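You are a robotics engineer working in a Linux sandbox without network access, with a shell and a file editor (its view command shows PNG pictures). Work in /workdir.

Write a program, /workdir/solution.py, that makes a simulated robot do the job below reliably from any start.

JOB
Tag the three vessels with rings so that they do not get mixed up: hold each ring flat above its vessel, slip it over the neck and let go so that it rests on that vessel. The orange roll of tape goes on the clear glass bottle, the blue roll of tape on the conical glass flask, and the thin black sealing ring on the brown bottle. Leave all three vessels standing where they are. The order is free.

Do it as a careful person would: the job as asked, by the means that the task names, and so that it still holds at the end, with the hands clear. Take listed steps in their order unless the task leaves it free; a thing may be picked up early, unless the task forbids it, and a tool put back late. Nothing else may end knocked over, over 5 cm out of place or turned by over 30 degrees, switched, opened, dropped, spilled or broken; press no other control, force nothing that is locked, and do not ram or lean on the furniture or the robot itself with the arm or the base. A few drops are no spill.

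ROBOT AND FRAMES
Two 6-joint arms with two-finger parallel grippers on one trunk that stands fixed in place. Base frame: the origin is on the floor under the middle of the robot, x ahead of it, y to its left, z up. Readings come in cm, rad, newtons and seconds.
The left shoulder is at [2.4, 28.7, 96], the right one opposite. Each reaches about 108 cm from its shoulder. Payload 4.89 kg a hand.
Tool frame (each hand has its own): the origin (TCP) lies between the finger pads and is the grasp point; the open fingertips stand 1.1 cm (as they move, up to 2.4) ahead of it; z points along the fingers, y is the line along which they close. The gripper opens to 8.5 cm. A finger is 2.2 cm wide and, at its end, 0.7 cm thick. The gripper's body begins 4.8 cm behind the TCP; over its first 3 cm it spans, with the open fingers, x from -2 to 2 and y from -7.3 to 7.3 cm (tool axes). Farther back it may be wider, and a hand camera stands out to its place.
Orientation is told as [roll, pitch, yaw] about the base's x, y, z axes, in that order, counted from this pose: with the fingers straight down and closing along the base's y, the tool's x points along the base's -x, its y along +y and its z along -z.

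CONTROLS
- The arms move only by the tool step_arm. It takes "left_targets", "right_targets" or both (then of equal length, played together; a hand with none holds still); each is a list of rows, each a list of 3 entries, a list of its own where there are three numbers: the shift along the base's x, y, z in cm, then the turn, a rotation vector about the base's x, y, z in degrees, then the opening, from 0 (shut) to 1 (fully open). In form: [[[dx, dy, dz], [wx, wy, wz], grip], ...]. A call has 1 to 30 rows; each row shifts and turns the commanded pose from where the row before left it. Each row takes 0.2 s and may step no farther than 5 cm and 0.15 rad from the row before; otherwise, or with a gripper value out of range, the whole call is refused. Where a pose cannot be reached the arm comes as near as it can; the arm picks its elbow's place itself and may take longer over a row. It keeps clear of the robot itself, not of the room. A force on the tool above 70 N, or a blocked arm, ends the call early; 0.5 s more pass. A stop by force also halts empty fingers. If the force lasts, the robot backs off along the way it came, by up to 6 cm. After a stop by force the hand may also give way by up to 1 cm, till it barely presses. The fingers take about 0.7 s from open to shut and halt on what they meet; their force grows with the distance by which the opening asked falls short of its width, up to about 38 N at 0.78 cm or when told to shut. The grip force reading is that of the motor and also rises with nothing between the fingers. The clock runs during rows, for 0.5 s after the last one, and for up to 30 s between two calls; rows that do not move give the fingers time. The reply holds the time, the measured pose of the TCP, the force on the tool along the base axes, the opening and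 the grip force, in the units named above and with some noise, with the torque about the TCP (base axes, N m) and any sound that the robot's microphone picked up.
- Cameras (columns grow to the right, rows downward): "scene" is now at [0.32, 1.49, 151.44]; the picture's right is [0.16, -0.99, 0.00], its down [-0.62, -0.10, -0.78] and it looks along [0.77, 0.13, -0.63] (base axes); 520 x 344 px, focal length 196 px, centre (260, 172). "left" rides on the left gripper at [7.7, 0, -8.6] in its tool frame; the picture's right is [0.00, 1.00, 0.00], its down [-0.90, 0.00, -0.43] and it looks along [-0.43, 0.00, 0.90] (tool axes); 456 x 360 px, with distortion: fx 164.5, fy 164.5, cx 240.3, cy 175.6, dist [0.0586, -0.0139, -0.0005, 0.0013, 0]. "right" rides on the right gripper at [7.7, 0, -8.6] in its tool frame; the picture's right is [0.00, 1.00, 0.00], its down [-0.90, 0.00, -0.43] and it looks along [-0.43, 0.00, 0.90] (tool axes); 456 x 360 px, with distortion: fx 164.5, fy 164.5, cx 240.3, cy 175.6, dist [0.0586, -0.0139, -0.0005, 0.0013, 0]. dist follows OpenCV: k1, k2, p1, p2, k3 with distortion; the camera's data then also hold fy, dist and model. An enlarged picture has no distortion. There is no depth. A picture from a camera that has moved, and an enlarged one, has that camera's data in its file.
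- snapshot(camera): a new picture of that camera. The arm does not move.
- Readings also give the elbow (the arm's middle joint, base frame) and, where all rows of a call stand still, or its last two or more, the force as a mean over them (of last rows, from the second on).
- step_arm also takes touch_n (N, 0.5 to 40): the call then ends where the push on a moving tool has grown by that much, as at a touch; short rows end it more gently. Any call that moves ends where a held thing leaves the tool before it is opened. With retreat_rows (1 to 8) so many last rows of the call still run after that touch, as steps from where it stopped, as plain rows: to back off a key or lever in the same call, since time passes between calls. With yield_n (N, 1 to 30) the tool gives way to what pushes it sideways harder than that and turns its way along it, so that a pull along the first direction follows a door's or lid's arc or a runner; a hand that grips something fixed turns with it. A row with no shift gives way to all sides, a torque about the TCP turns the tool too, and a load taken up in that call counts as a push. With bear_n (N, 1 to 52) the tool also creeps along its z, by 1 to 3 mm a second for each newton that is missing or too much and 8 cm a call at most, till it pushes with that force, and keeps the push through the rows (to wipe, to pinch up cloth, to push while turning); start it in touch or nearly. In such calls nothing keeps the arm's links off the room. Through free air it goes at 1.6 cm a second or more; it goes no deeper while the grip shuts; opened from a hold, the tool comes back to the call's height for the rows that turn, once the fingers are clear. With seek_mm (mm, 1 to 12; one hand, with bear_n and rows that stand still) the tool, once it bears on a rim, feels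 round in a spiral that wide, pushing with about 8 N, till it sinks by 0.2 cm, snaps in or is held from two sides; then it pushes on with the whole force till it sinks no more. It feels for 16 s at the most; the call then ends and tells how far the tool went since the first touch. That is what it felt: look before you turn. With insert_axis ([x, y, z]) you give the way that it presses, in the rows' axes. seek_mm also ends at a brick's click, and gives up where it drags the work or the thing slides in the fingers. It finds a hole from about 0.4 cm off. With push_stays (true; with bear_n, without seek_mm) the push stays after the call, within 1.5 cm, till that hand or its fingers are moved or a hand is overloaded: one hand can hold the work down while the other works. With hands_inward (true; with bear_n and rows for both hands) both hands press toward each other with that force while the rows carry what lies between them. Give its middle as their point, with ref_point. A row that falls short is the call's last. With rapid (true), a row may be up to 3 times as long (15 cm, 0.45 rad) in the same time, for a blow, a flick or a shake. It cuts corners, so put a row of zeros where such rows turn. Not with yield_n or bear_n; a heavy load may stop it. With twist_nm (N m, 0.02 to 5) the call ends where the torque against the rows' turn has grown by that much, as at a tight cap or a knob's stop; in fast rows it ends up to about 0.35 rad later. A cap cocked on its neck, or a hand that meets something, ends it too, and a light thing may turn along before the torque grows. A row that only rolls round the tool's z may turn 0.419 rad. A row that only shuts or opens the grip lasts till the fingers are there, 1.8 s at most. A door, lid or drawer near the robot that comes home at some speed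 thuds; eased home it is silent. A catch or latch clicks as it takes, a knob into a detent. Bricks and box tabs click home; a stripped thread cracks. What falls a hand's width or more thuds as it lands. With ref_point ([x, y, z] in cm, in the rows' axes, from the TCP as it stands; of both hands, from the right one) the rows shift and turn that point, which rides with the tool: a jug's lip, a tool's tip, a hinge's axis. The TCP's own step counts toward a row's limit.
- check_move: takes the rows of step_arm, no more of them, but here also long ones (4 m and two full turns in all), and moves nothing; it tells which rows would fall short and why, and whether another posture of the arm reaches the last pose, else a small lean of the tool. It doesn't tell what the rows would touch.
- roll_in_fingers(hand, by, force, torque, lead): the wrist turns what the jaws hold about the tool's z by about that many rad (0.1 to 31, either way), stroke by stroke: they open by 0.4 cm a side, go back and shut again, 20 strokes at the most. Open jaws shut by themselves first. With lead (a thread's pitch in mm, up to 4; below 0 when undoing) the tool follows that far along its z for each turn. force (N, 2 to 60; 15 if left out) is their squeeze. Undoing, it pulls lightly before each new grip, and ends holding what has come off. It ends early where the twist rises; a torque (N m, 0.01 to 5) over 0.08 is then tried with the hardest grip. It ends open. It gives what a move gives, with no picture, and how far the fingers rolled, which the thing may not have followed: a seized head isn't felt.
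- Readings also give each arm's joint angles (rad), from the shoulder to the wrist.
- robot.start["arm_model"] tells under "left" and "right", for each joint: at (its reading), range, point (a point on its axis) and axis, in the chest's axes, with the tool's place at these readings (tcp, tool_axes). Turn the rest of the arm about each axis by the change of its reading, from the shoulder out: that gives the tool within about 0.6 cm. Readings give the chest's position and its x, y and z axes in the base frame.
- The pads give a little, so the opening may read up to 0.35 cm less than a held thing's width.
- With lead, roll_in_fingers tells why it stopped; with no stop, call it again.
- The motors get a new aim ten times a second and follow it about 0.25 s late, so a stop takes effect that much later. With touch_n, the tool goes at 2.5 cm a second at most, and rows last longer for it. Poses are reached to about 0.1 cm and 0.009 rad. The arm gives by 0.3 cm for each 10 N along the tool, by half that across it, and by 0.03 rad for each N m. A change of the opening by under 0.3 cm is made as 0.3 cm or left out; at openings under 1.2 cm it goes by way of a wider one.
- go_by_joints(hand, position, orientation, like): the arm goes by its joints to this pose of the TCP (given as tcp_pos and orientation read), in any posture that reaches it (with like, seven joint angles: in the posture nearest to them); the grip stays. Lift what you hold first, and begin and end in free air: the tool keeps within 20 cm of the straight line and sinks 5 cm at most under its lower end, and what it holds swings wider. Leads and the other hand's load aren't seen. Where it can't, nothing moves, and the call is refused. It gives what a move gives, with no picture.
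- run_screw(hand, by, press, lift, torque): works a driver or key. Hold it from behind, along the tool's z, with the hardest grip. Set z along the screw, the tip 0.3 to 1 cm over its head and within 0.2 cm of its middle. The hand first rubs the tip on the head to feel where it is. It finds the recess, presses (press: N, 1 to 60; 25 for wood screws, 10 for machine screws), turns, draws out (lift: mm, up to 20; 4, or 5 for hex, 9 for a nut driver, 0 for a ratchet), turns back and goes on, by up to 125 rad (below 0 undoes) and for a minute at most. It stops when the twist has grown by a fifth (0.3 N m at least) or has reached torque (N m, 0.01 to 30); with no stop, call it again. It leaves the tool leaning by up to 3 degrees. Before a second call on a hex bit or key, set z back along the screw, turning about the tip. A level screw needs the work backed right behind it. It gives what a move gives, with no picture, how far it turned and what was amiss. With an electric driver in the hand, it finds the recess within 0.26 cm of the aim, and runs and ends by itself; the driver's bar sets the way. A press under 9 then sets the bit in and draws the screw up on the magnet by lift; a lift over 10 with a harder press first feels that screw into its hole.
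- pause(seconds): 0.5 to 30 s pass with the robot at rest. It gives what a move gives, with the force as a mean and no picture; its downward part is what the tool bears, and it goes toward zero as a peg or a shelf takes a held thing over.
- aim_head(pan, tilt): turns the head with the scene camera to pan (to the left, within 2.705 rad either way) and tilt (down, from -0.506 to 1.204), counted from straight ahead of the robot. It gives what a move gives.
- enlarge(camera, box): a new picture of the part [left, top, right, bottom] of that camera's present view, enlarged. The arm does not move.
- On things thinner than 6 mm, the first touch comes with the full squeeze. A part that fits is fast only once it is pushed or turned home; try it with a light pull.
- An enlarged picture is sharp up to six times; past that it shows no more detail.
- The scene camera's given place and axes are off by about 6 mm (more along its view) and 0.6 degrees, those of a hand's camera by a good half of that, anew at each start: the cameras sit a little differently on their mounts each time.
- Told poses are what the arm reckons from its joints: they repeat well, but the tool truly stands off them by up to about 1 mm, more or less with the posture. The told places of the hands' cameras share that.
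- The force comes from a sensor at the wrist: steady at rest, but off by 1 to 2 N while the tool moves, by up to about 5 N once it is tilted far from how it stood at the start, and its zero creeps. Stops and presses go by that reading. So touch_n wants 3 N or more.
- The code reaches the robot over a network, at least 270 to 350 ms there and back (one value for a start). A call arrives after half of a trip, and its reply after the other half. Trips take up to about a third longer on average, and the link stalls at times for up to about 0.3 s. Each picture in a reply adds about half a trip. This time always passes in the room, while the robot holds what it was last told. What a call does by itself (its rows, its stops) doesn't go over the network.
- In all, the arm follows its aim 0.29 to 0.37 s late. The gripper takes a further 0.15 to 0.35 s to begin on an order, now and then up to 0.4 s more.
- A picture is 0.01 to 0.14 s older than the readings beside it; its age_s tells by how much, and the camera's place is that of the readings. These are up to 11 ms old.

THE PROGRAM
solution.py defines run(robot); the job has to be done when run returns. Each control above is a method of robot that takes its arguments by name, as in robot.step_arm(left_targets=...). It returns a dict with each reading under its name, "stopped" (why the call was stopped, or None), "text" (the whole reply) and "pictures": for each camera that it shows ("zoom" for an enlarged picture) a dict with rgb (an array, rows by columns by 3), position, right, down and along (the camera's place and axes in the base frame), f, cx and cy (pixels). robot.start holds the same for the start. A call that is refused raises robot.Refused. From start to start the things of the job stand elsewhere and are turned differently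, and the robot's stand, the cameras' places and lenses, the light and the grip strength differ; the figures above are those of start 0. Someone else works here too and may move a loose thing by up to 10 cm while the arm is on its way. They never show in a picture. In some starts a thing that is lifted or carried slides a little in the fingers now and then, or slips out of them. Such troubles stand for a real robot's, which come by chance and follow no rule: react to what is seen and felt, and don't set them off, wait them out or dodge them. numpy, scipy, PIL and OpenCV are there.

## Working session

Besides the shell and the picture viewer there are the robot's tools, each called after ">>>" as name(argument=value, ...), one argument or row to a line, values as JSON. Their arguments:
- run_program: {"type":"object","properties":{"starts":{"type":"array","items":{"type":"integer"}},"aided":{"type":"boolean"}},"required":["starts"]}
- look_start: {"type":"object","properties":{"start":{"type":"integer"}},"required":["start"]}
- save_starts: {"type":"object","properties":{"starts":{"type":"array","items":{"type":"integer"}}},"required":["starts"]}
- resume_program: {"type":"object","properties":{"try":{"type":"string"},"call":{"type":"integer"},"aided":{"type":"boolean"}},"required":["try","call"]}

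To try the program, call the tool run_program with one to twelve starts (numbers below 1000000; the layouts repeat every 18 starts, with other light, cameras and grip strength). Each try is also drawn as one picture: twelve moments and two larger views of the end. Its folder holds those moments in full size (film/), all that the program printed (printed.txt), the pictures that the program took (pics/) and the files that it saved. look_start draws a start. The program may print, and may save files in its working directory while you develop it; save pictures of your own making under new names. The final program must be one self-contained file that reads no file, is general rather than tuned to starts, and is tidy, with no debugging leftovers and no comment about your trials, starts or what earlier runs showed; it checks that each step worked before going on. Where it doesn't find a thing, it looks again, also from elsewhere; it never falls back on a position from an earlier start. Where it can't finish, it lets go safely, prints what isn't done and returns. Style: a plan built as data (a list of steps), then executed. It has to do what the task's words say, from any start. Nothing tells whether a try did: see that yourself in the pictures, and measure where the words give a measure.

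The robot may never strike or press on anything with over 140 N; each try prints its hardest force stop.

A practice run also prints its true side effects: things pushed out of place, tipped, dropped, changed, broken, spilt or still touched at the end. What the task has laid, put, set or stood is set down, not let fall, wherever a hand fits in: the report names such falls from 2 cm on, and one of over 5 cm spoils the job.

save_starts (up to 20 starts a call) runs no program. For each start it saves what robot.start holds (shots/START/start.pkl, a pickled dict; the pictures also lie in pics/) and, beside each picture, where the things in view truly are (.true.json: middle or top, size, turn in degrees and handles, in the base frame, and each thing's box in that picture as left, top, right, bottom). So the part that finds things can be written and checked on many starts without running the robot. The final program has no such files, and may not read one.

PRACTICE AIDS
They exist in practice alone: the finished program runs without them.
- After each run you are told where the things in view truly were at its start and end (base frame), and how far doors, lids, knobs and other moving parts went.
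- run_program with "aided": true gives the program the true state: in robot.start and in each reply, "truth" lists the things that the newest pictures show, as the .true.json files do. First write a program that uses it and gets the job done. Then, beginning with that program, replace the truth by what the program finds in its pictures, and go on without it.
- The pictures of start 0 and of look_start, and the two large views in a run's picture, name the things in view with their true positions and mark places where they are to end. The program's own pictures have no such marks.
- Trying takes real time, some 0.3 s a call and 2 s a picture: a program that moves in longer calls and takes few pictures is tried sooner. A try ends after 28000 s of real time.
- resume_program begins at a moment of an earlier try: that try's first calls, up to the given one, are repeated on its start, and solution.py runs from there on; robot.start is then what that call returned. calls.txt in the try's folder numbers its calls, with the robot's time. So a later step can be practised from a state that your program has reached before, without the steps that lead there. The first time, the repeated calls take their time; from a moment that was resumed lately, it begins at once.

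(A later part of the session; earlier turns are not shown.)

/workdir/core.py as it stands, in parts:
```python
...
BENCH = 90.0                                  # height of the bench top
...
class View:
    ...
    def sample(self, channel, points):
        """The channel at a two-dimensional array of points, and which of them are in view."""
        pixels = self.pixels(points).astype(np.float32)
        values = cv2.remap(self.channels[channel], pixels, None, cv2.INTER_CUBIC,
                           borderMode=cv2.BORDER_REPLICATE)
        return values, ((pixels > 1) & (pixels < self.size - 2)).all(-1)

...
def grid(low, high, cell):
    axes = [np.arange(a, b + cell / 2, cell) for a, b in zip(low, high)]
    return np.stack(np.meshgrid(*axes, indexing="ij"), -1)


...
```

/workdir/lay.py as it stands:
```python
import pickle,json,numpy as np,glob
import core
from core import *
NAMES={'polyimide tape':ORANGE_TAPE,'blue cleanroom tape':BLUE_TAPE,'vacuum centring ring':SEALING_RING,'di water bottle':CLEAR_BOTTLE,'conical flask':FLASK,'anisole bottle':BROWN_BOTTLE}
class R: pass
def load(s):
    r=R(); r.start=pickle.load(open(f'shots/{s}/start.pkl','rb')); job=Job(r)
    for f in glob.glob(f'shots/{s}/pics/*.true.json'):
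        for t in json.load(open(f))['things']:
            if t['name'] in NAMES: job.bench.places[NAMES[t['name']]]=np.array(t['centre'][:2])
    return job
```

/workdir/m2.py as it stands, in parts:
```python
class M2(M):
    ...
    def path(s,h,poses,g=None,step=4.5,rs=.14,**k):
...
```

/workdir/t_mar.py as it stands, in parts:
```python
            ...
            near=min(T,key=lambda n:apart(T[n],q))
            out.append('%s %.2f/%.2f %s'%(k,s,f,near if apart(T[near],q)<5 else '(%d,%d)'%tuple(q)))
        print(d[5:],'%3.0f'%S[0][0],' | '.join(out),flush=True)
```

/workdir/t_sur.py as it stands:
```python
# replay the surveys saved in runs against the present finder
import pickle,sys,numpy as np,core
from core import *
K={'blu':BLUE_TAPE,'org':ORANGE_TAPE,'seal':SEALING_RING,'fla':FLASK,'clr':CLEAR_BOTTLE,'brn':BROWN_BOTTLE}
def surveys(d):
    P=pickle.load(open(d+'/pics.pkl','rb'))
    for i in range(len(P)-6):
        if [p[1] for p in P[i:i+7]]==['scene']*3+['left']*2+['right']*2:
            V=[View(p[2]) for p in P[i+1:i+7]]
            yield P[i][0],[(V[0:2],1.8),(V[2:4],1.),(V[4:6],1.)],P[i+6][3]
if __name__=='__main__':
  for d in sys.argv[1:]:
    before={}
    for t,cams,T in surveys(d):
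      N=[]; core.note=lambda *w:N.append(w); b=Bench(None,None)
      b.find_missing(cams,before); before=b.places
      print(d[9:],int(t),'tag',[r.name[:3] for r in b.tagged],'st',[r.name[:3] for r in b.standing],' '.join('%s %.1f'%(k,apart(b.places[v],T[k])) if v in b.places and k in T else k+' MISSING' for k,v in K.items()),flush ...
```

```bash
cd /workdir && cat p2_vision.py && cat hook.py
```

```text
# ---------------------------------------------------------------- seeing

CELL = 0.15                                   # grid of the search maps
SIGN = {"rise": 1.0, "fall": -1.0}
FAINT = {"grey": 0.04, "warm": 0.02}          # the step in each channel that counts as an edge


class View:
    """A picture with its camera."""

    def __init__(self, picture):
        self.picture = picture
        self.eye = np.array(picture["position"], float)
        self.axes = np.array([picture["right"], picture["down"], picture["along"]], float).T
        rgb = np.asarray(picture["rgb"], np.float32)
        self.size = np.array(rgb.shape[1::-1])
        red, green, blue = np.moveaxis(rgb, 2, 0) / (rgb.sum(2) + 30)
        self.channels = {"grey": np.log(rgb.mean(2) + 15), "warm": red - blue,
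                         "orange": np.float32((red - green > 0.12) & (green - blue > 0.06)),
                         "blue": np.float32((blue - red > 0.17) & (blue - green > 0.1))}

    def pixels(self, points):
        local = (np.asarray(points) - self.eye) @ self.axes
        depth = np.maximum(local[..., 2], 1e-3)
        x, y = local[..., 0] / depth, local[..., 1] / depth
        if self.picture.get("dist") is not None:
            k1, k2, p1, p2, k3 = self.picture["dist"]
            rr = np.minimum(x * x + y * y, 4.0)
            k = 1 + rr * (k1 + rr * (k2 + rr * k3))
            x, y = (x * k + 2 * p1 * x * y + p2 * (rr + 2 * x * x),
                    y * k + p1 * (rr + 2 * y * y) + 2 * p2 * x * y)
        f = self.picture["f"]
        return np.stack([self.picture["cx"] + f * x,
                         self.picture["cy"] + self.picture.get("fy", f) * y], -1)

    def sample(self, channel, points):
        """The channel at a two-dimensional array of points, and which of them are in view."""
        pixels = self.pixels(points).astype(np.float32)
        values = cv2.remap(self.channels[channel], pixels, None, cv2.INTER_CUBIC,
                           borderMode=cv2.BORDER_REPLICATE)
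        return values, ((pixels > 1) & (pixels < self.size - 2)).all(-1)

    def level(self, channel, xy, z):
        return self.sample(channel, np.dstack([xy, np.full(xy.shape[:2], z)]))

    def box_round(self, points):
        """The box to enlarge so that it shows these points."""
        pixels = self.pixels(points)
        low, high = np.clip([pixels.min(0), pixels.max(0)], 0, self.size)
        span = self.size * np.clip(((high - low) / self.size).max(), 1 / 6, 1)
        corner = np.clip((low + high - span) / 2, 0, self.size - span)
        return [int(v) for v in (*corner, *(corner + span))]


def grid(low, high, cell):
    axes = [np.arange(a, b + cell / 2, cell) for a, b in zip(low, high)]
    return np.stack(np.meshgrid(*axes, indexing="ij"), -1)


def corners(low, high):
    return np.stack(np.meshgrid(*zip(low, high)), -1).reshape(-1, 3)


def widen(scores, radius):
    size = 2 * int(radius / CELL) + 1
    return cv2.dilate(scores, cv2.getStructuringElement(cv2.MORPH_ELLIPSE, (size, size)))


def mark_scores(view, mark, xy, base):
    """For each cell of xy, how much of the mark shows (up to 1) if the thing stands there."""
    image, seen = view.level(mark.channel, xy, base + mark.z)
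    image = cv2.GaussianBlur(image, (0, 0), mark.blur / CELL)
    if mark.kind == "patch":
        return image * seen
    if mark.kind == "flanks":
        ray = xy - view.eye[:2]
        ray /= np.linalg.norm(ray, axis=-1, keepdims=True) + 1e-6
        cells = np.dstack(np.indices(image.shape)[::-1])

        def aside(distance):
            where = (cells + ray * (1, -1) * distance / CELL).astype(np.float32)
            return cv2.remap(image, where, None, cv2.INTER_LINEAR, borderMode=cv2.BORDER_REPLICATE)

        gap = 4 * mark.blur
        dips = [np.minimum(aside(r - gap), aside(r + gap)) - aside(r) for r in (mark.r, -mark.r)]
        return np.tanh(np.minimum(*dips) / mark.contrast) * seen

    reach = (int(mark.r / CELL) + 3) * CELL
    x, y = np.moveaxis(grid((-reach, -reach), (reach, reach), CELL), -1, 0)
    band = np.exp(-((np.hypot(x, y) - mark.r) / CELL) ** 2)
    angle = np.arctan2(y, x)
    spacing = CELL / mark.blur
    gx, gy = np.gradient(image, spacing)
    if mark.kind == "line":
        xx, cross = np.gradient(gx, spacing)
        yy = np.gradient(gy, spacing, axis=1)
        split = np.hypot(xx - yy, 2 * cross) + 1e-9
        across, along = (xx + yy + split) / 2, (xx + yy - split) / 2
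        gain = np.maximum(across, 0) / np.sqrt(across ** 2 + along ** 2 + mark.contrast ** 2) / split
        parts = ((gain * (xx - yy), np.cos(2 * angle)), (gain * 2 * cross, np.sin(2 * angle)))
    else:
        gain = SIGN[mark.kind] / np.sqrt(gx ** 2 + gy ** 2 + mark.contrast ** 2)
        parts = ((gain * gx, np.cos(angle)), (gain * gy, np.sin(angle)))
    return sum(cv2.filter2D(np.float32(field * seen), -1, np.float32(band * wave / band.sum()),
                            borderType=cv2.BORDER_CONSTANT) for field, wave in parts)


def locate(marks, cameras, area, base=BENCH, taken=()):
    """How well, and where, the marks show best in the area, away from the places taken.

    Each camera is (views, slack), where slack is how far off that camera may put a thing.
    """
    xy = grid(np.subtract(area[0], 4), np.add(area[1], 4), CELL)
    maps = [np.mean([widen(np.max([mark_scores(view, mark, xy, base) for view in views], 0), 0.3)
                     for mark in marks], 0) for views, _ in cameras]
    joint = np.mean([widen(scores, slack) for scores, (_, slack) in zip(maps, cameras)], 0)
    joint[((xy < area[0]) | (xy > area[1])).any(-1)] = -1
    for place in taken:
        joint[np.linalg.norm(xy - place, axis=-1) < 4.5] = -1
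    peak = np.unravel_index(cv2.GaussianBlur(joint, (0, 0), 2).argmax(), joint.shape)
    distance = np.linalg.norm(xy - xy[peak], axis=-1)
    places, weights = [], []
    for scores, (_, slack) in zip(maps, cameras):
        near = np.where(distance < slack + 0.5, cv2.GaussianBlur(scores, (0, 0), 2), -1)
        places.append(xy[np.unravel_index(near.argmax(), near.shape)])
        weights.append(max(near.max(), 0.01) ** 3 / slack ** 2)
    return float(joint[peak]), np.average(places, 0, weights)


def match_circles(view, channel, circles, guess, z, reach, scales, cell=0.04):
    """Where concentric circles (radius, kind) fit best on the level z: (score, centre, scale).

    Faint edges count as much as strong ones, so that a whole circle wins over a bright arc.
    """
    half = (int(max(r for r, _ in circles) * max(scales) / cell) + 5) * cell
    margin = int(reach / cell) * cell
    radius = np.linalg.norm(grid((-half, -half), (half, half), cell), axis=-1)
    xy = guess[:2] + grid((-half - margin,) * 2, (half + margin,) * 2, cell)
    image = view.level(channel, xy, z)[0]
    image = np.tanh((cv2.GaussianBlur(image, (0, 0), 0.8) - cv2.GaussianBlur(image, (0, 0), 3)) / FAINT[channel])
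    fits = []
    for scale in scales:
        template = 0
        for r, kind in circles:
            t = (radius - r * scale) / (1.5 * cell)
            shape = t * t - 1 if kind == "line" else SIGN[kind] * t
            shape = shape * np.exp(-t * t / 2) / np.maximum(radius, cell)
            template = template + (shape - shape.mean()) / abs(shape).sum() / len(circles)
        scores = cv2.matchTemplate(image, np.float32(template), cv2.TM_CCORR)
        index = np.unravel_index(scores.argmax(), scores.shape)
        fits.append((scores[index], guess[:2] - margin + cell * np.array(index), scale))
    return max(fits, key=lambda fit: fit[0])


def trace_circle(view, channel, kind, centre, z, radius, spans=(0.1, 0.06)):
    """Refine a circle's centre and radius along rays."""
    angle = np.linspace(0, 2 * np.pi, 120, endpoint=False)
    rays = np.c_[np.cos(angle), np.sin(angle)]
    offsets = np.arange(-0.25, 0.25, 0.005)
    for span in spans:
        profile = view.level(channel, centre + rays[:, None] * (radius + offsets)[:, None], z)[0]
        if kind == "line":
            strength = ndimage.gaussian_filter1d(profile, 8, order=2)
        else:
            strength = SIGN[kind] * ndimage.gaussian_filter1d(profile, 4, order=1)
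        found = offsets[np.where(abs(offsets) <= span, strength, -np.inf).argmax(1)]
        terms = np.c_[rays, np.ones(len(rays))]
        weights = np.ones(len(rays))
        for _ in range(12):
            change = np.linalg.lstsq(terms * weights[:, None], found * weights, rcond=None)[0]
            misfit = abs(found - terms @ change)
            weights = 1 / (1 + (misfit / max(0.012, 1.5 * np.median(misfit))) ** 2)
        centre, radius = centre + change[:2], radius + change[2]
    return centre, radius


def measure_ring(view, ring, guess):
    """The middle of a ring's underside and its axis, seen from close above; None if not there."""
    edge = ring.marks[0]
    z = guess[2] + edge.z
    circles = [(mark.r, mark.kind) for mark in ring.marks]
    score, centre, scale = match_circles(view, edge.channel, circles, guess, z, 1.2, np.arange(0.88, 1.15, 0.015))
    note("face", score, scale)
    if score < 0.25:
        return None
    centre, radius = trace_circle(view, edge.channel, edge.kind, centre, z, edge.r * scale)
    face = view.eye + (at(centre, z) - view.eye) * edge.r / radius
    under = face - edge.z * UP
    if ring.height < 1:
        return under, UP
    score, centre, _ = match_circles(view, "grey", [(ring.hole, "fall")], under, under[2], 0.6, [1.0], 0.02)
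    centre, radius = trace_circle(view, "grey", "fall", centre, under[2], ring.hole, (0.06, 0.05))
    note("under", score, radius)
    if score < 0.2 or abs(radius - ring.hole) > 0.06:
        return None
    under = at(centre, under[2])
    return under, unit(face - under)


def measure_top(view, vessel, guess, reach):
    """The middle of a vessel's top, seen through the ring above it; None if it does not show."""
    z = BENCH + vessel.height
    score, centre, scale = match_circles(view, "grey", vessel.mouth, guess, z, reach,
                                         np.arange(0.94, 1.07, 0.02), 0.03)
    note("mouth", score, scale)
    radius, kind = vessel.mouth[0]
    return trace_circle(view, "grey", kind, centre, z, radius * scale, (0.08, 0.06))[0] if score > 0.25 else None


def measure_standing(view, ring, guess):
    """The middle of a tape that stands on its edge and the way it faces, seen from above; or None."""
    xy = grid(guess - 7, guess + 7, CELL)
    points = xy[view.level(ring.colour, xy, BENCH + 1.5 * ring.radius)[0] > 0.5]
    if len(points) * CELL ** 2 < ring.radius * ring.height:
        return None
    spreads, directions = np.linalg.eigh(np.cov(points.T))
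    note("standing", len(points) * CELL ** 2, spreads)
    return (points.mean(0), directions[:, 0]) if spreads[1] > 1.5 * spreads[0] else None


def camera_shift(view, tcp, axes, gap):
    """How far a hand camera sits from its told place (tool axes), by the open fingers' outline."""
    run = np.linspace(0.15, 0.85, 8)[:, None]
    points, outwards = [], []
    for side in (1, -1):
        y, z = side * gap / 2, fingertip(gap)
        outline = np.array([(1.1, y + side * 0.6, z), (1.1, y, z), (-1.1, y, z), (-1.1, y, z - 3)])
        for start, end, out in zip(outline, outline[1:], ((0, 0, 1), (0, -side, 0), (0, -side, 0))):
            points.append(start + run * (end - start))
            outwards.append(np.tile(out, (len(run), 1)))
    points, outwards = np.vstack(points), 0.08 * np.vstack(outwards)
    shift = np.zeros(3)
    for cell in (0.1, 0.02):
        trials = shift + grid((-9 * cell,) * 3, (9 * cell,) * 3, cell).reshape(-1, 1, 3)
        outer, inner = (view.sample("grey", tcp + (points + step - trials) @ axes.T)[0]
                        for step in (outwards, -outwards))
        scores = np.tanh(outer - inner).mean(1)
        shift = trials[scores.argmax(), 0]
    return shift




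# ======== dev layer
import pickle, traceback
_log = open("log.txt", "w"); _state = {"truth": {}, "t": 0, "n": 0, "pics": []}
_short = {'polyimide tape': 'org', 'blue cleanroom tape': 'blu', 'vacuum centring ring': 'seal', 'di water bottle': 'clr', 'conical flask': 'fla', 'anisole bottle': 'brn'}
def _f(w):
    if isinstance(w, np.ndarray): return "[" + " ".join("%.2f" % v for v in w.ravel()) + "]"
    if isinstance(w, (float, np.floating)): return "%.2f" % w
    if isinstance(w, (tuple, list)): return "(" + " ".join(_f(v) for v in w) + ")"
    return str(w)
def note(*words):
    _log.write("%6.1f N " % _state["t"] + " ".join(_f(w) for w in words) + "\n"); _log.flush()
class _Spy:
    def __init__(s, robot): s.r = robot; s.start = robot.start; s.Refused = robot.Refused; s.seen(robot.start, "start", {})
    def seen(s, r, name, k):
        _state["t"] = r.get("time", _state["t"]); _state["n"] += 1; ch = []
        for t in r.get("truth", []):
            n = _short.get(t["name"])
            if n:
                v = (*t["centre"], t.get("yaw"), t.get("tilt"))
                if _state["truth"].get(n) != v: ch.append("%s %s" % (n, " ".join("%g" % x for x in v if x is not None)))
                _state["truth"][n] = v
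        h = [h for h in ("left", "right") if h + "_targets" in k]
        line = name
        for a in h: line += " %s%d %s %s F%s g%.2f" % (a[0], len(k[a + "_targets"]), r[a + "_tcp_pos"], r[a + "_orientation"], r[a + "_force"], r[a + "_finger_gap"])
        snd = [l for l in r.get("text", "").split("\n") if "sound" in l or "short" in l]
        _log.write("%6.1f C%d %s %s %s %s\n" % (_state["t"], _state["n"] - 1, line, "| " + "; ".join(ch) if ch else "", "STOP " + r["stopped"][:150] if r.get("stopped") else "", snd or "")); _log.flush()
        for p in r.get("pictures", {}).values():
            if name != "start": _state["pics"].append((_state["t"], k.get("camera"), p, dict(_state["truth"]), {q: r[q] for q in r if "tcp" in q or "orient" in q or "gap" in q}))
    def __getattr__(s, name):
        def call(**k):
            r = getattr(s.r, name)(**k); s.seen(r, name, k); return r
        return call
_run = run
def run(robot):
    try: _run(_Spy(robot))
    finally: pickle.dump(_state["pics"], open("pics.pkl", "wb"))
```

```bash
cd /workdir && cat e_thread2.py && cat ev.py && ls runs shots
```

```text
def rel():
    T=_state["truth"]; return int((T["blu"][3]-T["fla"][3]+7)%15-7)
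def trial(job,vessel,axes,name,sense,side):
    arm=job.arm
    job.centre_over(vessel,axes,(0.8,)); axes=job.levelled(axes); arm.settle()
    dip,strokes,back=VARS[name]
    low=side*unit(at(axes[:,1],0)); hinge=np.cross(UP,low); r0=rel(); tr=[]; f0=_state["truth"]["fla"]
    path=((0.25,0.7,10),(0.25,0.12,10),(-0.15,0.12,10),(-0.15,-0.1 if dip>4.5 else 0.0,dip))
    arm.follow([(job.top+a*low+u*UP,rotation(hinge,t)@axes) for a,u,t in path],step=0.15,touch_n=3)
    tilt=dip
    for tw,ro in strokes:
        job.check_grip(); arm.bear(2.5,tw*sense*UP-ro*hinge,-0.05*low*(4/max(len(strokes),4))); tilt-=ro
        tr.append('%.2f/%d'%(job.depth(),rel()*sense))
        if job.depth()>(0.3 if name=='now' else 0.17+0.033*tilt): break
    arm.go(at(job.top,arm.aimed()[2]),job.levelled(rotation(UP,-back*sense)@arm.aim[1]))
    ok=job.press_on(sense); f1=_state["truth"]["fla"]; d=job.depth()
    job.top[:2]=arm.place()[:2]
    job.move(at(arm.aimed(),job.top[2]+.8),step=.2)
    hung=_state["truth"]["fla"][2]>97.6
    note("TRIAL",(name,),"PASS" if ok else "fail",side,sense,"rel",r0*sense,d,tr,'mv',apart(f0,f1),int((f1[3]-f0[3]+180)%360-180)*sense,'HUNG' if hung else '')
    k=0
    while _state["truth"]["fla"][2]>97.6 and k<4:
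        job.sink(1.0,3); arm.bear(2.5,-3*sense*UP); job.move(at(arm.aimed(),job.top[2]+.8),step=.2); k+=1
        note("unhang",_state["truth"]["fla"])
    arm.take(arm.robot.pause(seconds=1))
VARS={'now':(8,[(4,1.2)]*4,2),
 'v1':(8,[(4,1.2)]*4+[(-2,.9)]*3,0.01),
 'v2':(5,[(4,.5)]*4+[(-2,.8)]*3,0.01),
 'v3':(3.5,[(4,.3)]*4+[(-2,.6)]*3,0.01),
 'v4':(4,[(7,.3),(-3,.3)]*4,0.01)}
def _run(robot):
    job=Job(robot); job.bench.survey(); ring,vessel=PAIRS[0]
    for _ in range(3):
        try:
            for a in(Job.pick,Job.carry): a(job,ring,vessel)
            break
        except Setback as e: note("SETBACK",e); job.recover()
    arm=job.arm; sq=job.levelled(arm.aim[1])
    job.move(job.top+.8*UP+.35*unit(at(sq[:,1],0)),sq); job.sink(1.0,3,step=.12); note("RIM",-job.depth()); job.top[2]=arm.place()[2]
    job.move(at(arm.aimed(),job.top[2]+.8),step=.2)
    rng=np.random.default_rng(int(abs(job.top[0])*1000))
    for i in range(6):
        for j,name in enumerate(VARS):
            sense=(-1)**(i+j)
            for again in range(3):
                try: trial(job,vessel,rotation(UP,-sense*7+rng.uniform(-7.5,7.5))@sq,name,sense,(-1)**(i//2)); break
                except Setback as e:
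                    note("SETBACK",e)
                    if not job.holding(): return
                    job.top[:2]=_state["truth"]["fla"][:2]; job.move(job.top+3*UP); job.centre_over(vessel,sq,(3.,.8))
import sys,re
# print the lines before each setback
n=int(sys.argv[1])
for d in sys.argv[2:]:
    L=open(d+'/log.txt').read().split('\n')
    for i,l in enumerate(L):
        if 'SETBACK' in l:
            print('---',d)
            for k in L[max(0,i-n):i+3]:
                if re.search(r'enlarge\s*$',k): continue
                print(k[:250].replace('step_arm ',''))
runs:
002_start1
003_start1
004_start1
005_start1
006_start1
007_start1
008_start1
009_start0
010_start1
011_start1
012_start18
012_start19
013_start20
013_start21
013_start22
013_start23
013_start24
013_start25
013_start26
013_start27
014_start28
014_start29
014_start30
014_start31
014_start32
014_start33
014_start34
014_start35
015_start19
016_start19
017_start19
017_start21
018_start21
018_start23
018_start26
019_start36
019_start37
019_start38
019_start39
019_start40
019_start41
019_start44
019_start51
020_start39
020_start40
020_start41
022_start39
023_start42
023_start43
023_start45
023_start46
023_start47
023_start48
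023_start49
023_start50
023_start52
023_start53
024_start44
025_start44
026_start54
026_start55
026_start56
026_start58
026_start61
026_start62
026_start69
026_start87
027_start42
027_start56
027_start61
027_start69
028_start42
028_start56
028_start61
028_start69

shots:
0
1
10
11
12
13
14
15
16
17
2
3
39
4
44
5
6
7
8
9
```

View /workdir/start0/pics/000_scene.png

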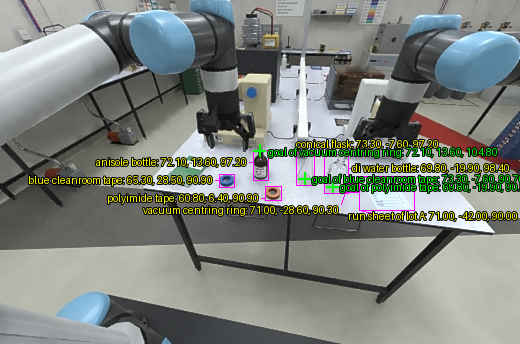

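```bash
cd /workdir && cat t_lay.py; cat t_ortho.py; ls shots/0 shots/0/pics; python3 - <<'E'
import json,glob
for s in range(18):
    f=glob.glob(f'shots/{s}/pics/*scene*.true.json')
    T=json.load(open(f[0]))
    T=T if isinstance(T,list) else T.get('things',T)
    if s==0: print(T)
    print(s,' '.join('%s(%.0f,%.0f)'%(t['name'][:6],*t.get('centre',t.get('top'))[:2]) for t in T))
E
```

```text
from lay import *
import time
for s in range(18):
    job=load(s); b=job.bench; out=[]
    b.history=list(b.places.values())
    for ring,_ in PAIRS: b.bases[ring]=0
    for ring,vessel in PAIRS:
        w=b.best_way(ring,b.lying(ring),vessel); sp=b.free_spot(ring); w2=b.best_way(ring,sp,vessel)
        out.append('%s %.1f %s %d>%d [%d,%d %.1f]'%(ring.name[:3],w.room,w.arm.side[0],w.start.turn,w.end.turn,sp[0],sp[1],w2.room))
        b.tagged.add(ring); b.places[ring]=b.places[vessel]; b.bases[ring]=vessel.seat
    print(s,' | '.join(out))
import sys,cv2
from t_sur import *
def ortho(v,z):
    xy=grid((45,-60),(120,60),0.25); px=v.pixels(np.dstack([xy,np.full(xy.shape[:2],z)])).astype(np.float32)
    im=cv2.remap(np.asarray(v.picture['rgb']),px,None,cv2.INTER_LINEAR); return im
rows=[]
for d in sys.argv[1:]:
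    t,cams,T=next(surveys(d)); row=[]
    for views,_ in cams[1:]:
        a,b=[ortho(v,90) for v in views]; im=np.where(a.sum(2,keepdims=True)>0,a,b)[::-1,::-1].copy()
        for x in range(50,121,10): cv2.line(im,(0,(120-x)*4),(480,(120-x)*4),(255,0,0),1); cv2.putText(im,str(x),(2,(120-x)*4+12),0,.4,(255,0,0))
        for y in range(-50,51,10): cv2.line(im,((60-y)*4,0),((60-y)*4,300),(0,160,255),1); cv2.putText(im,str(y),((60-y)*4+2,295),0,.35,(255,0,0))
        row.append(im)
    rows.append(np.hstack(row))
cv2.imwrite('/tmp/m.png',np.vstack(rows)[...,::-1])
shots/0:
pics
start.pkl

shots/0/pics:
000_left.json
000_left.png
000_left.true.json
000_right.json
000_right.png
000_right.true.json
000_scene.json
000_scene.png
000_scene.true.json
[{'name': 'polyimide tape', 'centre': [60.8, 6.4, 90.9], 'size': [6.8, 6.8, 1.9], 'yaw': 167.0, 'tilt': 0, 'foot_top_z': [90.0, 91.9], 'box': [265, 186, 281, 200]}, {'name': 'di water bottle', 'centre': [69.8, -19.9, 98.4], 'size': [7.8, 7.6, 16.8], 'yaw': -178.0, 'tilt': 0, 'foot_top_z': [90.0, 106.8], 'box': [324, 154, 348, 193]}, {'name': 'blue cleanroom tape', 'centre': [65.3, 28.5, 90.9], 'size': [6.8, 6.8, 1.9], 'yaw': 145.0, 'tilt': 0, 'foot_top_z': [90.0, 91.9], 'box': [219, 174, 234, 187]}, {'name': 'conical flask', 'centre': [73.3, -7.6, 97.2], 'size': [8.4, 8.4, 14.5], 'yaw': 30.0, 'tilt': 0, 'foot_top_z': [90.0, 104.5], 'box': [296, 152, 314, 185]}, {'name': 'vacuum centring ring', 'centre': [71.0, -28.6, 90.3], 'size': [5.9, 5.1, 0.7], 'yaw': 78.0, 'tilt': 0, 'foot_top_z': [90.0, 90.7], 'box': [345, 183, 359, 192]}, {'name': 'anisole bottle', 'centre': [72.1, 13.6, 97.2], 'size': [6.8, 6.8, 14.5], 'yaw': -93.0, 'tilt': 0, 'foot_top_z': [90.0, 104.5], 'box': [253, 150, 268, 180]}, {'name': 'run sheet of lot A', 'centre':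 [71.0, -42.0, 90.0], 'corners': [[61.6, -50.8, 90.0], [82.4, -47.9, 90.1], [80.4, -33.2, 90.0], [59.6, -36.2, 90.0]], 'top_z': 90.1, 'own_corners': [[59.6, -36.2, 90.0], [61.6, -50.8, 90.0], [82.4, -47.9, 90.1], [80.4, -33.2, 90.0]], 'lies_open': 1.0, 'box': [359, 176, 414, 210]}]
0 polyim(61,6) di wat(70,-20) blue c(65,28) conica(73,-8) vacuum(71,-29) anisol(72,14) run sh(71,-42)
1 polyim(58,-4) di wat(76,-32) blue c(59,27) conica(82,-4) vacuum(78,-18) anisol(77,16)
2 polyim(62,-6) di wat(80,-33) blue c(65,13) conica(78,7) vacuum(61,-16) anisol(63,27)
3 polyim(63,10) di wat(74,-12) blue c(63,20) conica(76,2) vacuum(69,-32) anisol(72,24) bonder(73,48) bonder(73,48)
4 polyim(60,-4) di wat(76,-26) blue c(80,22) conica(63,-21) vacuum(68,4) anisol(77,6)
5 polyim(64,-9) di wat(80,-24) blue c(62,3) conica(82,-10) vacuum(59,-24) anisol(80,8) run sh(71,-47)
6 polyim(72,-14) di wat(82,-34) blue c(60,16) conica(59,-12) vacuum(66,-30) anisol(74,7) run sh(71,-47)
7 polyim(81,-12) di wat(78,-24) blue c(59,10) conica(63,-17) vacuum(66,-27) anisol(74,13)
8 polyim(59,-2) di wat(76,-31) blue c(66,24) conica(72,-12) vacuum(62,-15) anisol(61,12) run sh(71,-47)
9 polyim(71,12) di wat(70,-37) blue c(62,33) conica(79,-25) vacuum(62,-22) anisol(73,25)
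10 polyim(66,21) di wat(71,-27) blue c(81,21) conica(76,-13) vacuum(82,-2) anisol(63,6) bonder(73,43) bonder(73,44)
11 polyim(74,-2) di wat(69,-15) blue c(69,12) conica(85,-28) vacuum(71,-34) anisol(85,-4)
12 polyim(63,15) di wat(86,-33) blue c(80,17) conica(85,-8) vacuum(74,-11) anisol(84,29)
13 polyim(64,-8) di wat(80,-20) blue c(73,19) conica(77,-7) vacuum(58,-34) anisol(77,7) run sh(71,-52)
14 polyim(60,-16) di wat(81,-36) blue c(78,8) conica(79,-14) vacuum(66,-39) anisol(64,-4)
15 polyim(60,10) di wat(66,-22) blue c(78,23) conica(76,-4) vacuum(75,-16) anisol(80,12) bonder(73,48)
16 polyim(58,-1) di wat(70,-32) blue c(65,17) conica(80,-3) vacuum(62,-20) anisol(79,13)
17 polyim(66,-10) di wat(73,-22) blue c(63,24) conica(81,-7) vacuum(59,-21) anisol(60,11)
```

```bash
cd /workdir && python3 t_ortho.py runs/026_start55 runs/026_start87 runs/026_start62 && grep -n "SETBACK\|STOP" runs/026_start55/log.txt | cut -c1-260 | head -30
```

```text
60:  64.3 C31 step_arm r15 [82.44, -4.82, 106.82] [0.002, 0.691, -2.198] F[0.7, -0.8, 0.2] g6.77 | blu 82.4 -4.6 105.5 105 0 STOP stopped in row 8 (right hand): the force on the tool changed by as much as was asked; the commanded pose now lies on the row's lin
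83:  88.3 C43 step_arm r19 [82.2, -4.72, 102.24] [0.002, 0.695, -2.075] F[1.4, 0.0, 0.8] g6.62 | blu 82.1 -4.5 100.8 117 1; fla 82.1 -4.5 97.2 -152 0 STOP stopped in row 17 (right hand): the force on the tool changed by as much as was asked; the commanded pose
142: 144.0 C74 step_arm r15 [76.82, -32.18, 109.01] [0.016, 0.693, -2.569] F[0.3, -1.6, 1.0] g6.77 | org 76.9 -32 107.8 171 1 STOP stopped in row 9 (right hand): the force on the tool changed by as much as was asked; the commanded pose now lies on the row's li
159: 161.4 C83 step_arm r15 [76.48, -31.79, 105.43] [0.021, 0.696, -2.648] F[-0.7, -0.7, 1.1] g6.77 | org 76.6 -31.6 104.2 166 1 STOP stopped in row 12 (right hand): the force on the tool changed by as much as was asked; the commanded pose now lies on the row'
192: 206.2 N SETBACK sealing ring it is no longer where it was
217: 248.2 C120 step_arm r4 [85.79, -13.15, 103.92] [0.005, 0.344, -1.916] F[-1.4, -0.4, 1.4] g8.51  STOP stopped in row 3 (right hand): the force on the tool changed by as much as was asked; the commanded pose now lies on the row's line, as far along as t 
218: 248.2 N SETBACK sealing ring the hand met something on its way down
241: 275.9 C135 step_arm r4 [85.64, -13.17, 103.82] [-0.002, 0.349, -1.918] F[-1.3, -1.1, 0.4] g8.51  STOP stopped in row 3 (right hand): the force on the tool changed by as much as was asked; the commanded pose now lies on the row's line, as far along as t 
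242: 275.9 N SETBACK sealing ring the hand met something on its way down
265: 303.5 C150 step_arm r4 [85.79, -13.3, 103.93] [0.003, 0.353, -1.917] F[-0.5, -1.3, 1.8] g8.51  STOP stopped in row 3 (right hand): the force on the tool changed by as much as was asked; the commanded pose now lies on the row's line, as far along as t 
266: 303.5 N SETBACK sealing ring the hand met something on its way down
289: 331.4 C165 step_arm r4 [85.81, -13.27, 103.96] [-0.002, 0.351, -1.911] F[-0.4, -1.0, 1.4] g8.51  STOP stopped in row 3 (right hand): the force on the tool changed by as much as was asked; the commanded pose now lies on the row's line, as far along as t 
290: 331.4 N SETBACK sealing ring the hand met something on its way down
313: 359.0 C180 step_arm r4 [85.73, -13.2, 103.89] [0.0, 0.344, -1.921] F[-1.5, -1.0, 0.2] g8.51  STOP stopped in row 3 (right hand): the force on the tool changed by as much as was asked; the commanded pose now lies on the row's line, as far along as t 
314: 359.0 N SETBACK sealing ring the hand met something on its way down
337: 386.7 C195 step_arm r4 [85.84, -13.27, 103.96] [-0.002, 0.349, -1.916] F[-0.8, -0.7, 1.3] g8.51  STOP stopped in row 3 (right hand): the force on the tool changed by as much as was asked; the commanded pose now lies on the row's line, as far along as t 
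338: 386.7 N SETBACK sealing ring the hand met something on its way down
```

View /tmp/m.png

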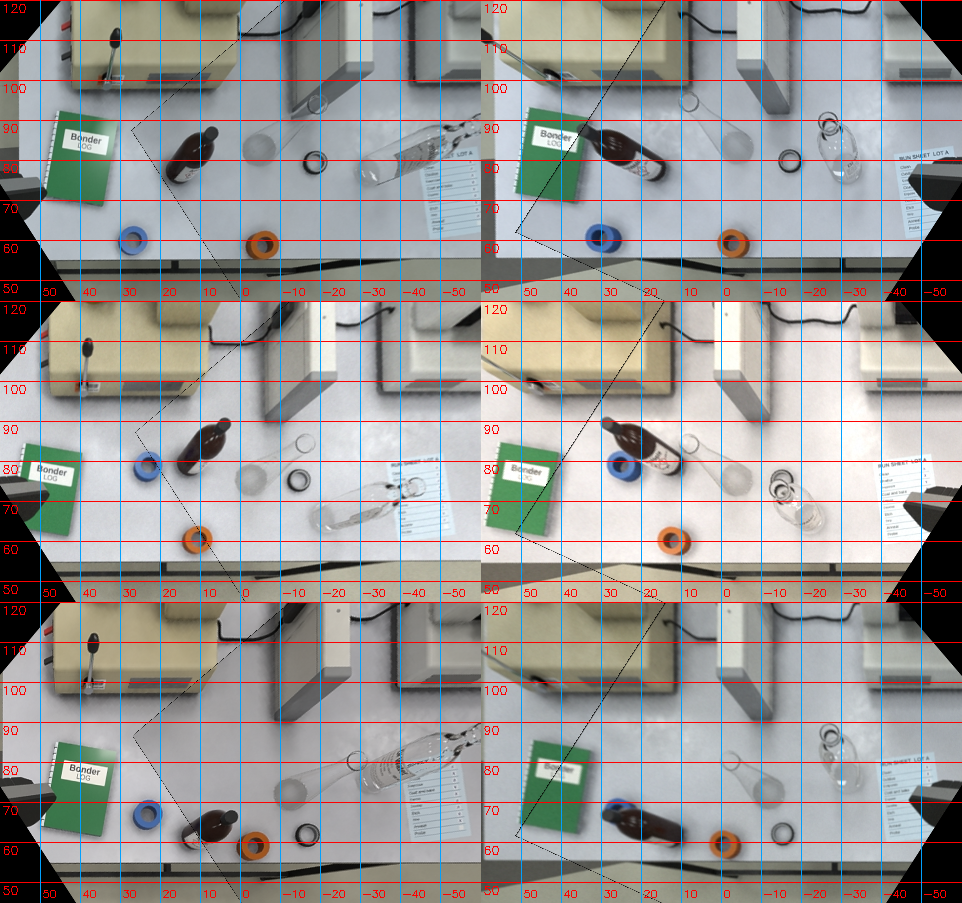

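```bash
cd /workdir && grep -h "HUNG" runs/028*/log.txt runs/027*/log.txt | cut -c1-170 | head -24; echo; grep -h -B3 -A9 "HUNG" runs/028_start56/log.txt | cut -c1-200 | head -40; cat t_sur.py
```

```text
  87.3 N TRIAL (now) fail 1 1 rel 3 0.05 (0.20/4 0.18/5 0.14/5 0.09/5) mv 0.32 13 HUNG
  84.5 N TRIAL (now) fail 1 1 rel 1 -0.04 (0.11/4 0.16/4 0.13/4 0.08/4) mv 0.10 11 HUNG
 451.6 N TRIAL (now) fail -1 -1 rel 0 -0.07 (0.15/4 0.17/4 0.12/4 0.07/4) mv 0.64 10 HUNG
 696.0 N TRIAL (now) fail 1 -1 rel 3 -0.09 (0.13/3 0.11/4 0.06/4 0.05/4) mv 0.14 13 HUNG
 113.3 N TRIAL (now) fail 1 1 rel -7 0.04 (-0.01/-7 0.03/-6 0.09/-4 0.10/-4) mv 0.14 10 HUNG

  83.7 C42 step_arm l1 [77.38, 6.72, 106.91] [-0.03, 0.695, -2.697] F[-3.3, 1.7, 5.6] g6.76 | blu 77.5 6.7 105.5 167 2; fla 77.8 6.5 97.4 -152 3  
  85.3 C43 step_arm l7 [77.4, 6.67, 106.91] [-0.014, 0.695, -2.69] F[-2.2, 0.7, 2.5] g6.76 | blu 77.5 6.7 105.5 166 2 STOP stopped in row 4 (left hand): the force on the tool changed by as much as was
  87.3 C44 step_arm l5 [77.52, 6.69, 107.73] [-0.002, 0.689, -2.681] F[-2.4, -0.3, -1.1] g6.76 | blu 77.6 6.7 106.3 166 1; fla 77.9 6.4 98.2 -152 3  
  87.3 N TRIAL (now) fail 1 1 rel 3 0.05 (0.20/4 0.18/5 0.14/5 0.09/5) mv 0.32 13 HUNG
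  89.8 C45 step_arm l12 [77.51, 6.72, 106.94] [-0.002, 0.689, -2.681] F[-1.9, -0.5, 1.4] g6.76 | blu 77.6 6.7 105.5 166 1; fla 77.8 6.5 97.4 -152 3 STOP stopped in row 8 (left hand): the force on the 
  91.6 C46 step_arm l4 [77.51, 6.74, 106.79] [-0.001, 0.69, -2.732] F[-2.5, -0.7, 0.3] g6.76 | blu 77.6 6.7 105.3 164 1  
  93.6 C47 step_arm l5 [77.47, 6.73, 107.72] [-0.001, 0.69, -2.732] F[-2.2, -0.3, 0.1] g6.76 | blu 77.6 6.7 106.3 164 1  
  93.6 N unhang (77.80 6.50 97.40 -152.00 3)
  95.4 C48 pause   
  96.8 C49 step_arm l2 [77.33, 6.61, 107.77] [-0.016, 0.696, -2.595] F[-2.4, 0.0, 0.2] g6.76 | blu 77.4 6.6 106.3 172 2  
  96.8 C50 enlarge   
  96.8 N face 0.65 1.00
  96.8 N under 0.75 2.00
# replay the surveys saved in runs against the present finder
import pickle,sys,numpy as np,core
from core import *
K={'blu':BLUE_TAPE,'org':ORANGE_TAPE,'seal':SEALING_RING,'fla':FLASK,'clr':CLEAR_BOTTLE,'brn':BROWN_BOTTLE}
def surveys(d):
    P=pickle.load(open(d+'/pics.pkl','rb'))
    for i in range(len(P)-6):
        if [p[1] for p in P[i:i+7]]==['scene']*3+['left']*2+['right']*2:
            V=[View(p[2]) for p in P[i+1:i+7]]
            yield P[i][0],[(V[0:2],1.8),(V[2:4],1.),(V[4:6],1.)],P[i+6][3]
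if __name__=='__main__':
  for d in sys.argv[1:]:
    before={}
    for t,cams,T in surveys(d):
      N=[]; core.note=lambda *w:N.append(w); b=Bench(None,None)
      b.find_missing(cams,before); before=b.places
      print(d[9:],int(t),'tag',[r.name[:3] for r in b.tagged],'st',[r.name[:3] for r in b.standing],' '.join('%s %.1f'%(k,apart(b.places[v],T[k])) if v in b.places and k in T else k+' MISSING' for k,v in K.items()),flush=True)
```

```bash
cd /workdir && python3 - <<'E'
from t_sur import *
t,cams,T=next(surveys('runs/026_start55'))
ims=[np.asarray(v.picture['rgb']) for vs,_ in cams for v in vs]
ims=[cv2.resize(i,(520,int(520*i.shape[0]/i.shape[1]))) for i in ims]
h=max(i.shape[0] for i in ims); ims=[np.pad(i,((0,h-i.shape[0]),(0,0),(0,0))) for i in ims]
cv2.imwrite('/tmp/m.png',np.vstack([np.hstack(ims[0::2]),np.hstack(ims[1::2])])[...,::-1])
E
ls runs/026_start55 runs/026_start55/film
```

```text
runs/026_start55:
calls.txt
film
film.png
log.txt
pics
pics.pkl
printed.txt
solution.py

runs/026_start55/film:
00_0s.png
01_30s.png
02_56s.png
03_79s.png
04_99s.png
05_134s.png
06_158s.png
07_195s.png
08_248s.png
09_304s.png
10_362s.png
11_403s.png
```

View /tmp/m.png

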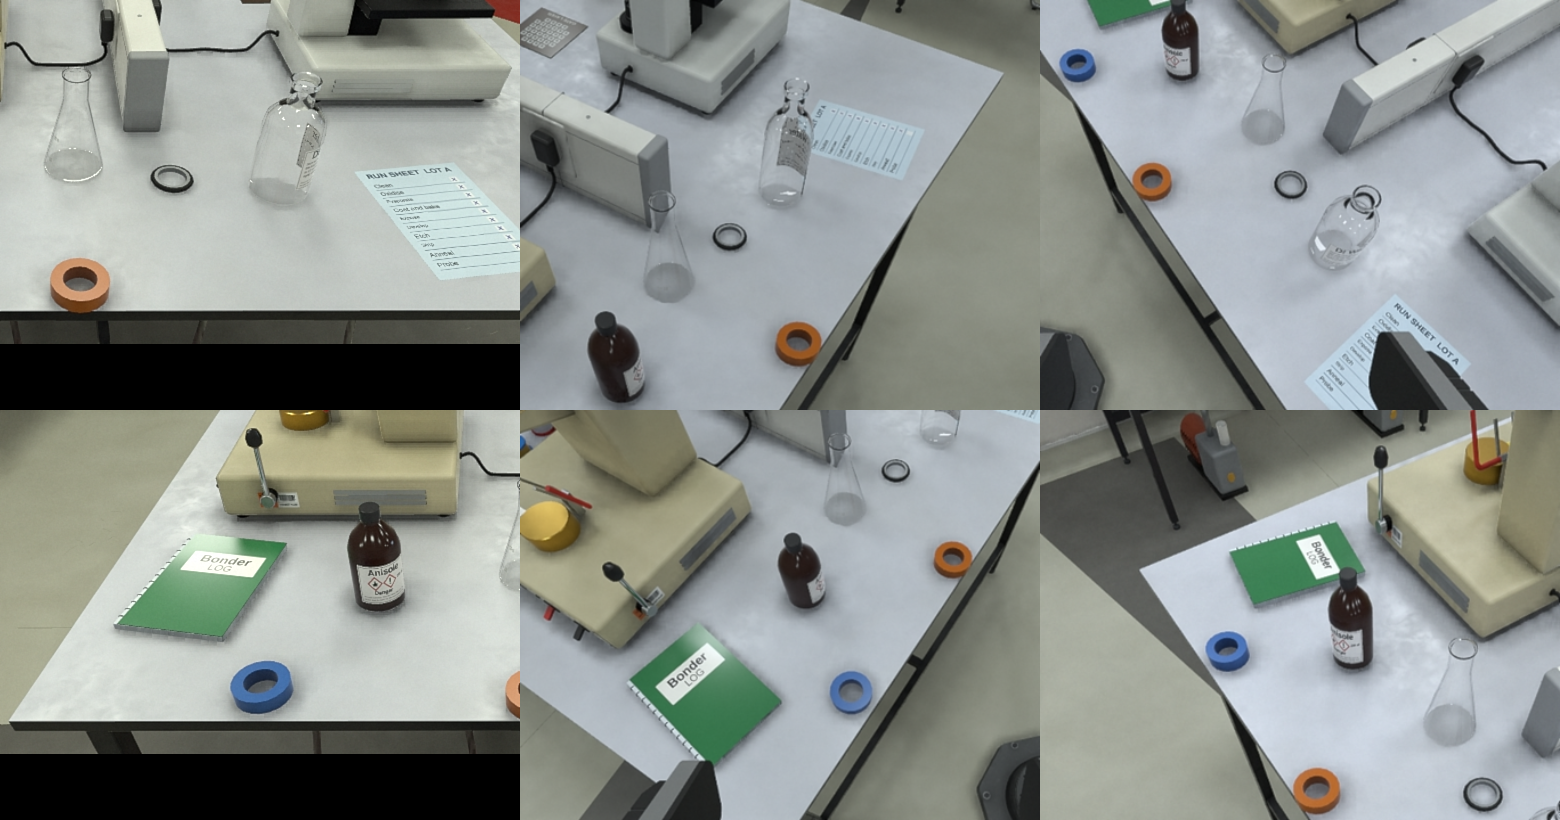

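```bash
cd /workdir && cat > t_strip.py <<'E'
from t_sur import *
import glob,time,os
def edge_scores(view, points, outwards, contrast):
    (outer, seen), (inner, _) = (view.sample("grey", points + step) for step in (outwards, -outwards))
    return (np.tanh((outer - inner)/contrast) * seen).mean(1)
def strip(cameras, area, W=2.3,H=13):
    run=np.linspace(.2,.8,4)[:,None]
    c=np.array([(0,W,0),(0,W,H),(0,-W,H),(0,-W,0),(0,W,0)])
    pts=np.vstack([a+run*(b-a) for a,b in zip(c,c[1:])]); out=np.repeat([(0,1,0),(0,0,1),(0,-1,0),(0,0,-1)],4,0)*1.2
    xy=grid(*area,.5); feet=np.insert(xy,2,BENCH,-1).reshape(-1,1,3)
    per=[np.max([edge_scores(v,feet+pts,out,.2) for v in vs],0) for vs,_ in cameras]
    s=np.mean(per,0); i=s.argmax(); far=np.linalg.norm(feet[:,0]-feet[i,0],axis=1)>4
    return feet[i,0,:2],s[i],s[far].max(),[round(float(p[i]),2) for p in per]
R={}
for d in sorted(glob.glob('runs/0[12][3469]_*')+glob.glob('runs/023*')):
    if not os.path.exists(d+'/pics.pkl'): continue
    for k,(t,cams,T) in enumerate(surveys(d)):
        if k: break
        x=max(T[q][0] for q in('fla','clr','brn'))
        t0=time.time(); r=strip(cams,((x+4,-40),(112,30))); R.setdefault(int(d.split('start')[1])%18,[]).append('%s %.2f/%.2f'%r[:3])
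for k in sorted(R): print(k,*R[k],sep=' | ')
print(time.time()-t0)
E
python3 t_strip.py
```

```text
0 | [89.8 -5.5] 0.81/0.35 | [91.3 -3.5] 0.74/0.41
1 | [ 90. -16.] 0.83/0.51 | [ 90.  -15.5] 0.79/0.49 | [ 91. -16.] 0.75/0.51
2 | [ 89.4 -11. ] 0.80/0.48 | [ 89.4 -10.5] 0.72/0.40
3 | [ 89.5 -15.5] 0.73/0.51
4 | [88.9 -4.5] 0.77/0.38 | [90.9 -6. ] 0.78/0.39
5 | [ 90.2 -11. ] 0.77/0.38
6 | [ 90. -11.] 0.80/0.43 | [ 90. -11.] 0.80/0.43
7 | [ 90. -16.] 0.62/0.47 | [ 90. -16.] 0.62/0.47 | [ 90.  -14.5] 0.80/0.54
8 | [ 89.3 -10. ] 0.75/0.37 | [88.8 -9.5] 0.69/0.38 | [ 89.8 -10. ] 0.75/0.38
9 | [ 89.7 -15.5] 0.78/0.51 | [ 89.7 -15.5] 0.78/0.51
10 | [89.1 -4.5] 0.74/0.40 | [89.1 -4.5] 0.74/0.40
11 | [ 95.5 -10. ] 0.71/0.35 | [ 95.5 -10. ] 0.71/0.35
12 | [ 95.4 -10. ] 0.75/0.36 | [ 95.4 -10. ] 0.75/0.36
13 | [ 89.8 -15.5] 0.75/0.52 | [ 89.8 -15.5] 0.75/0.52
14 | [ 89.7 -15.5] 0.77/0.53 | [ 89.7 -15.5] 0.77/0.53
15 | [ 90.2 -11. ] 0.75/0.42 | [ 90.2 -10.5] 0.79/0.41 | [ 89.7 -10. ] 0.75/0.37
16 | [ 89.7 -10.5] 0.78/0.37 | [ 89.7 -10.5] 0.78/0.37
17 | [90.1 -5.5] 0.82/0.40 | [90.1 -5.5] 0.82/0.40
0.12981534004211426
```

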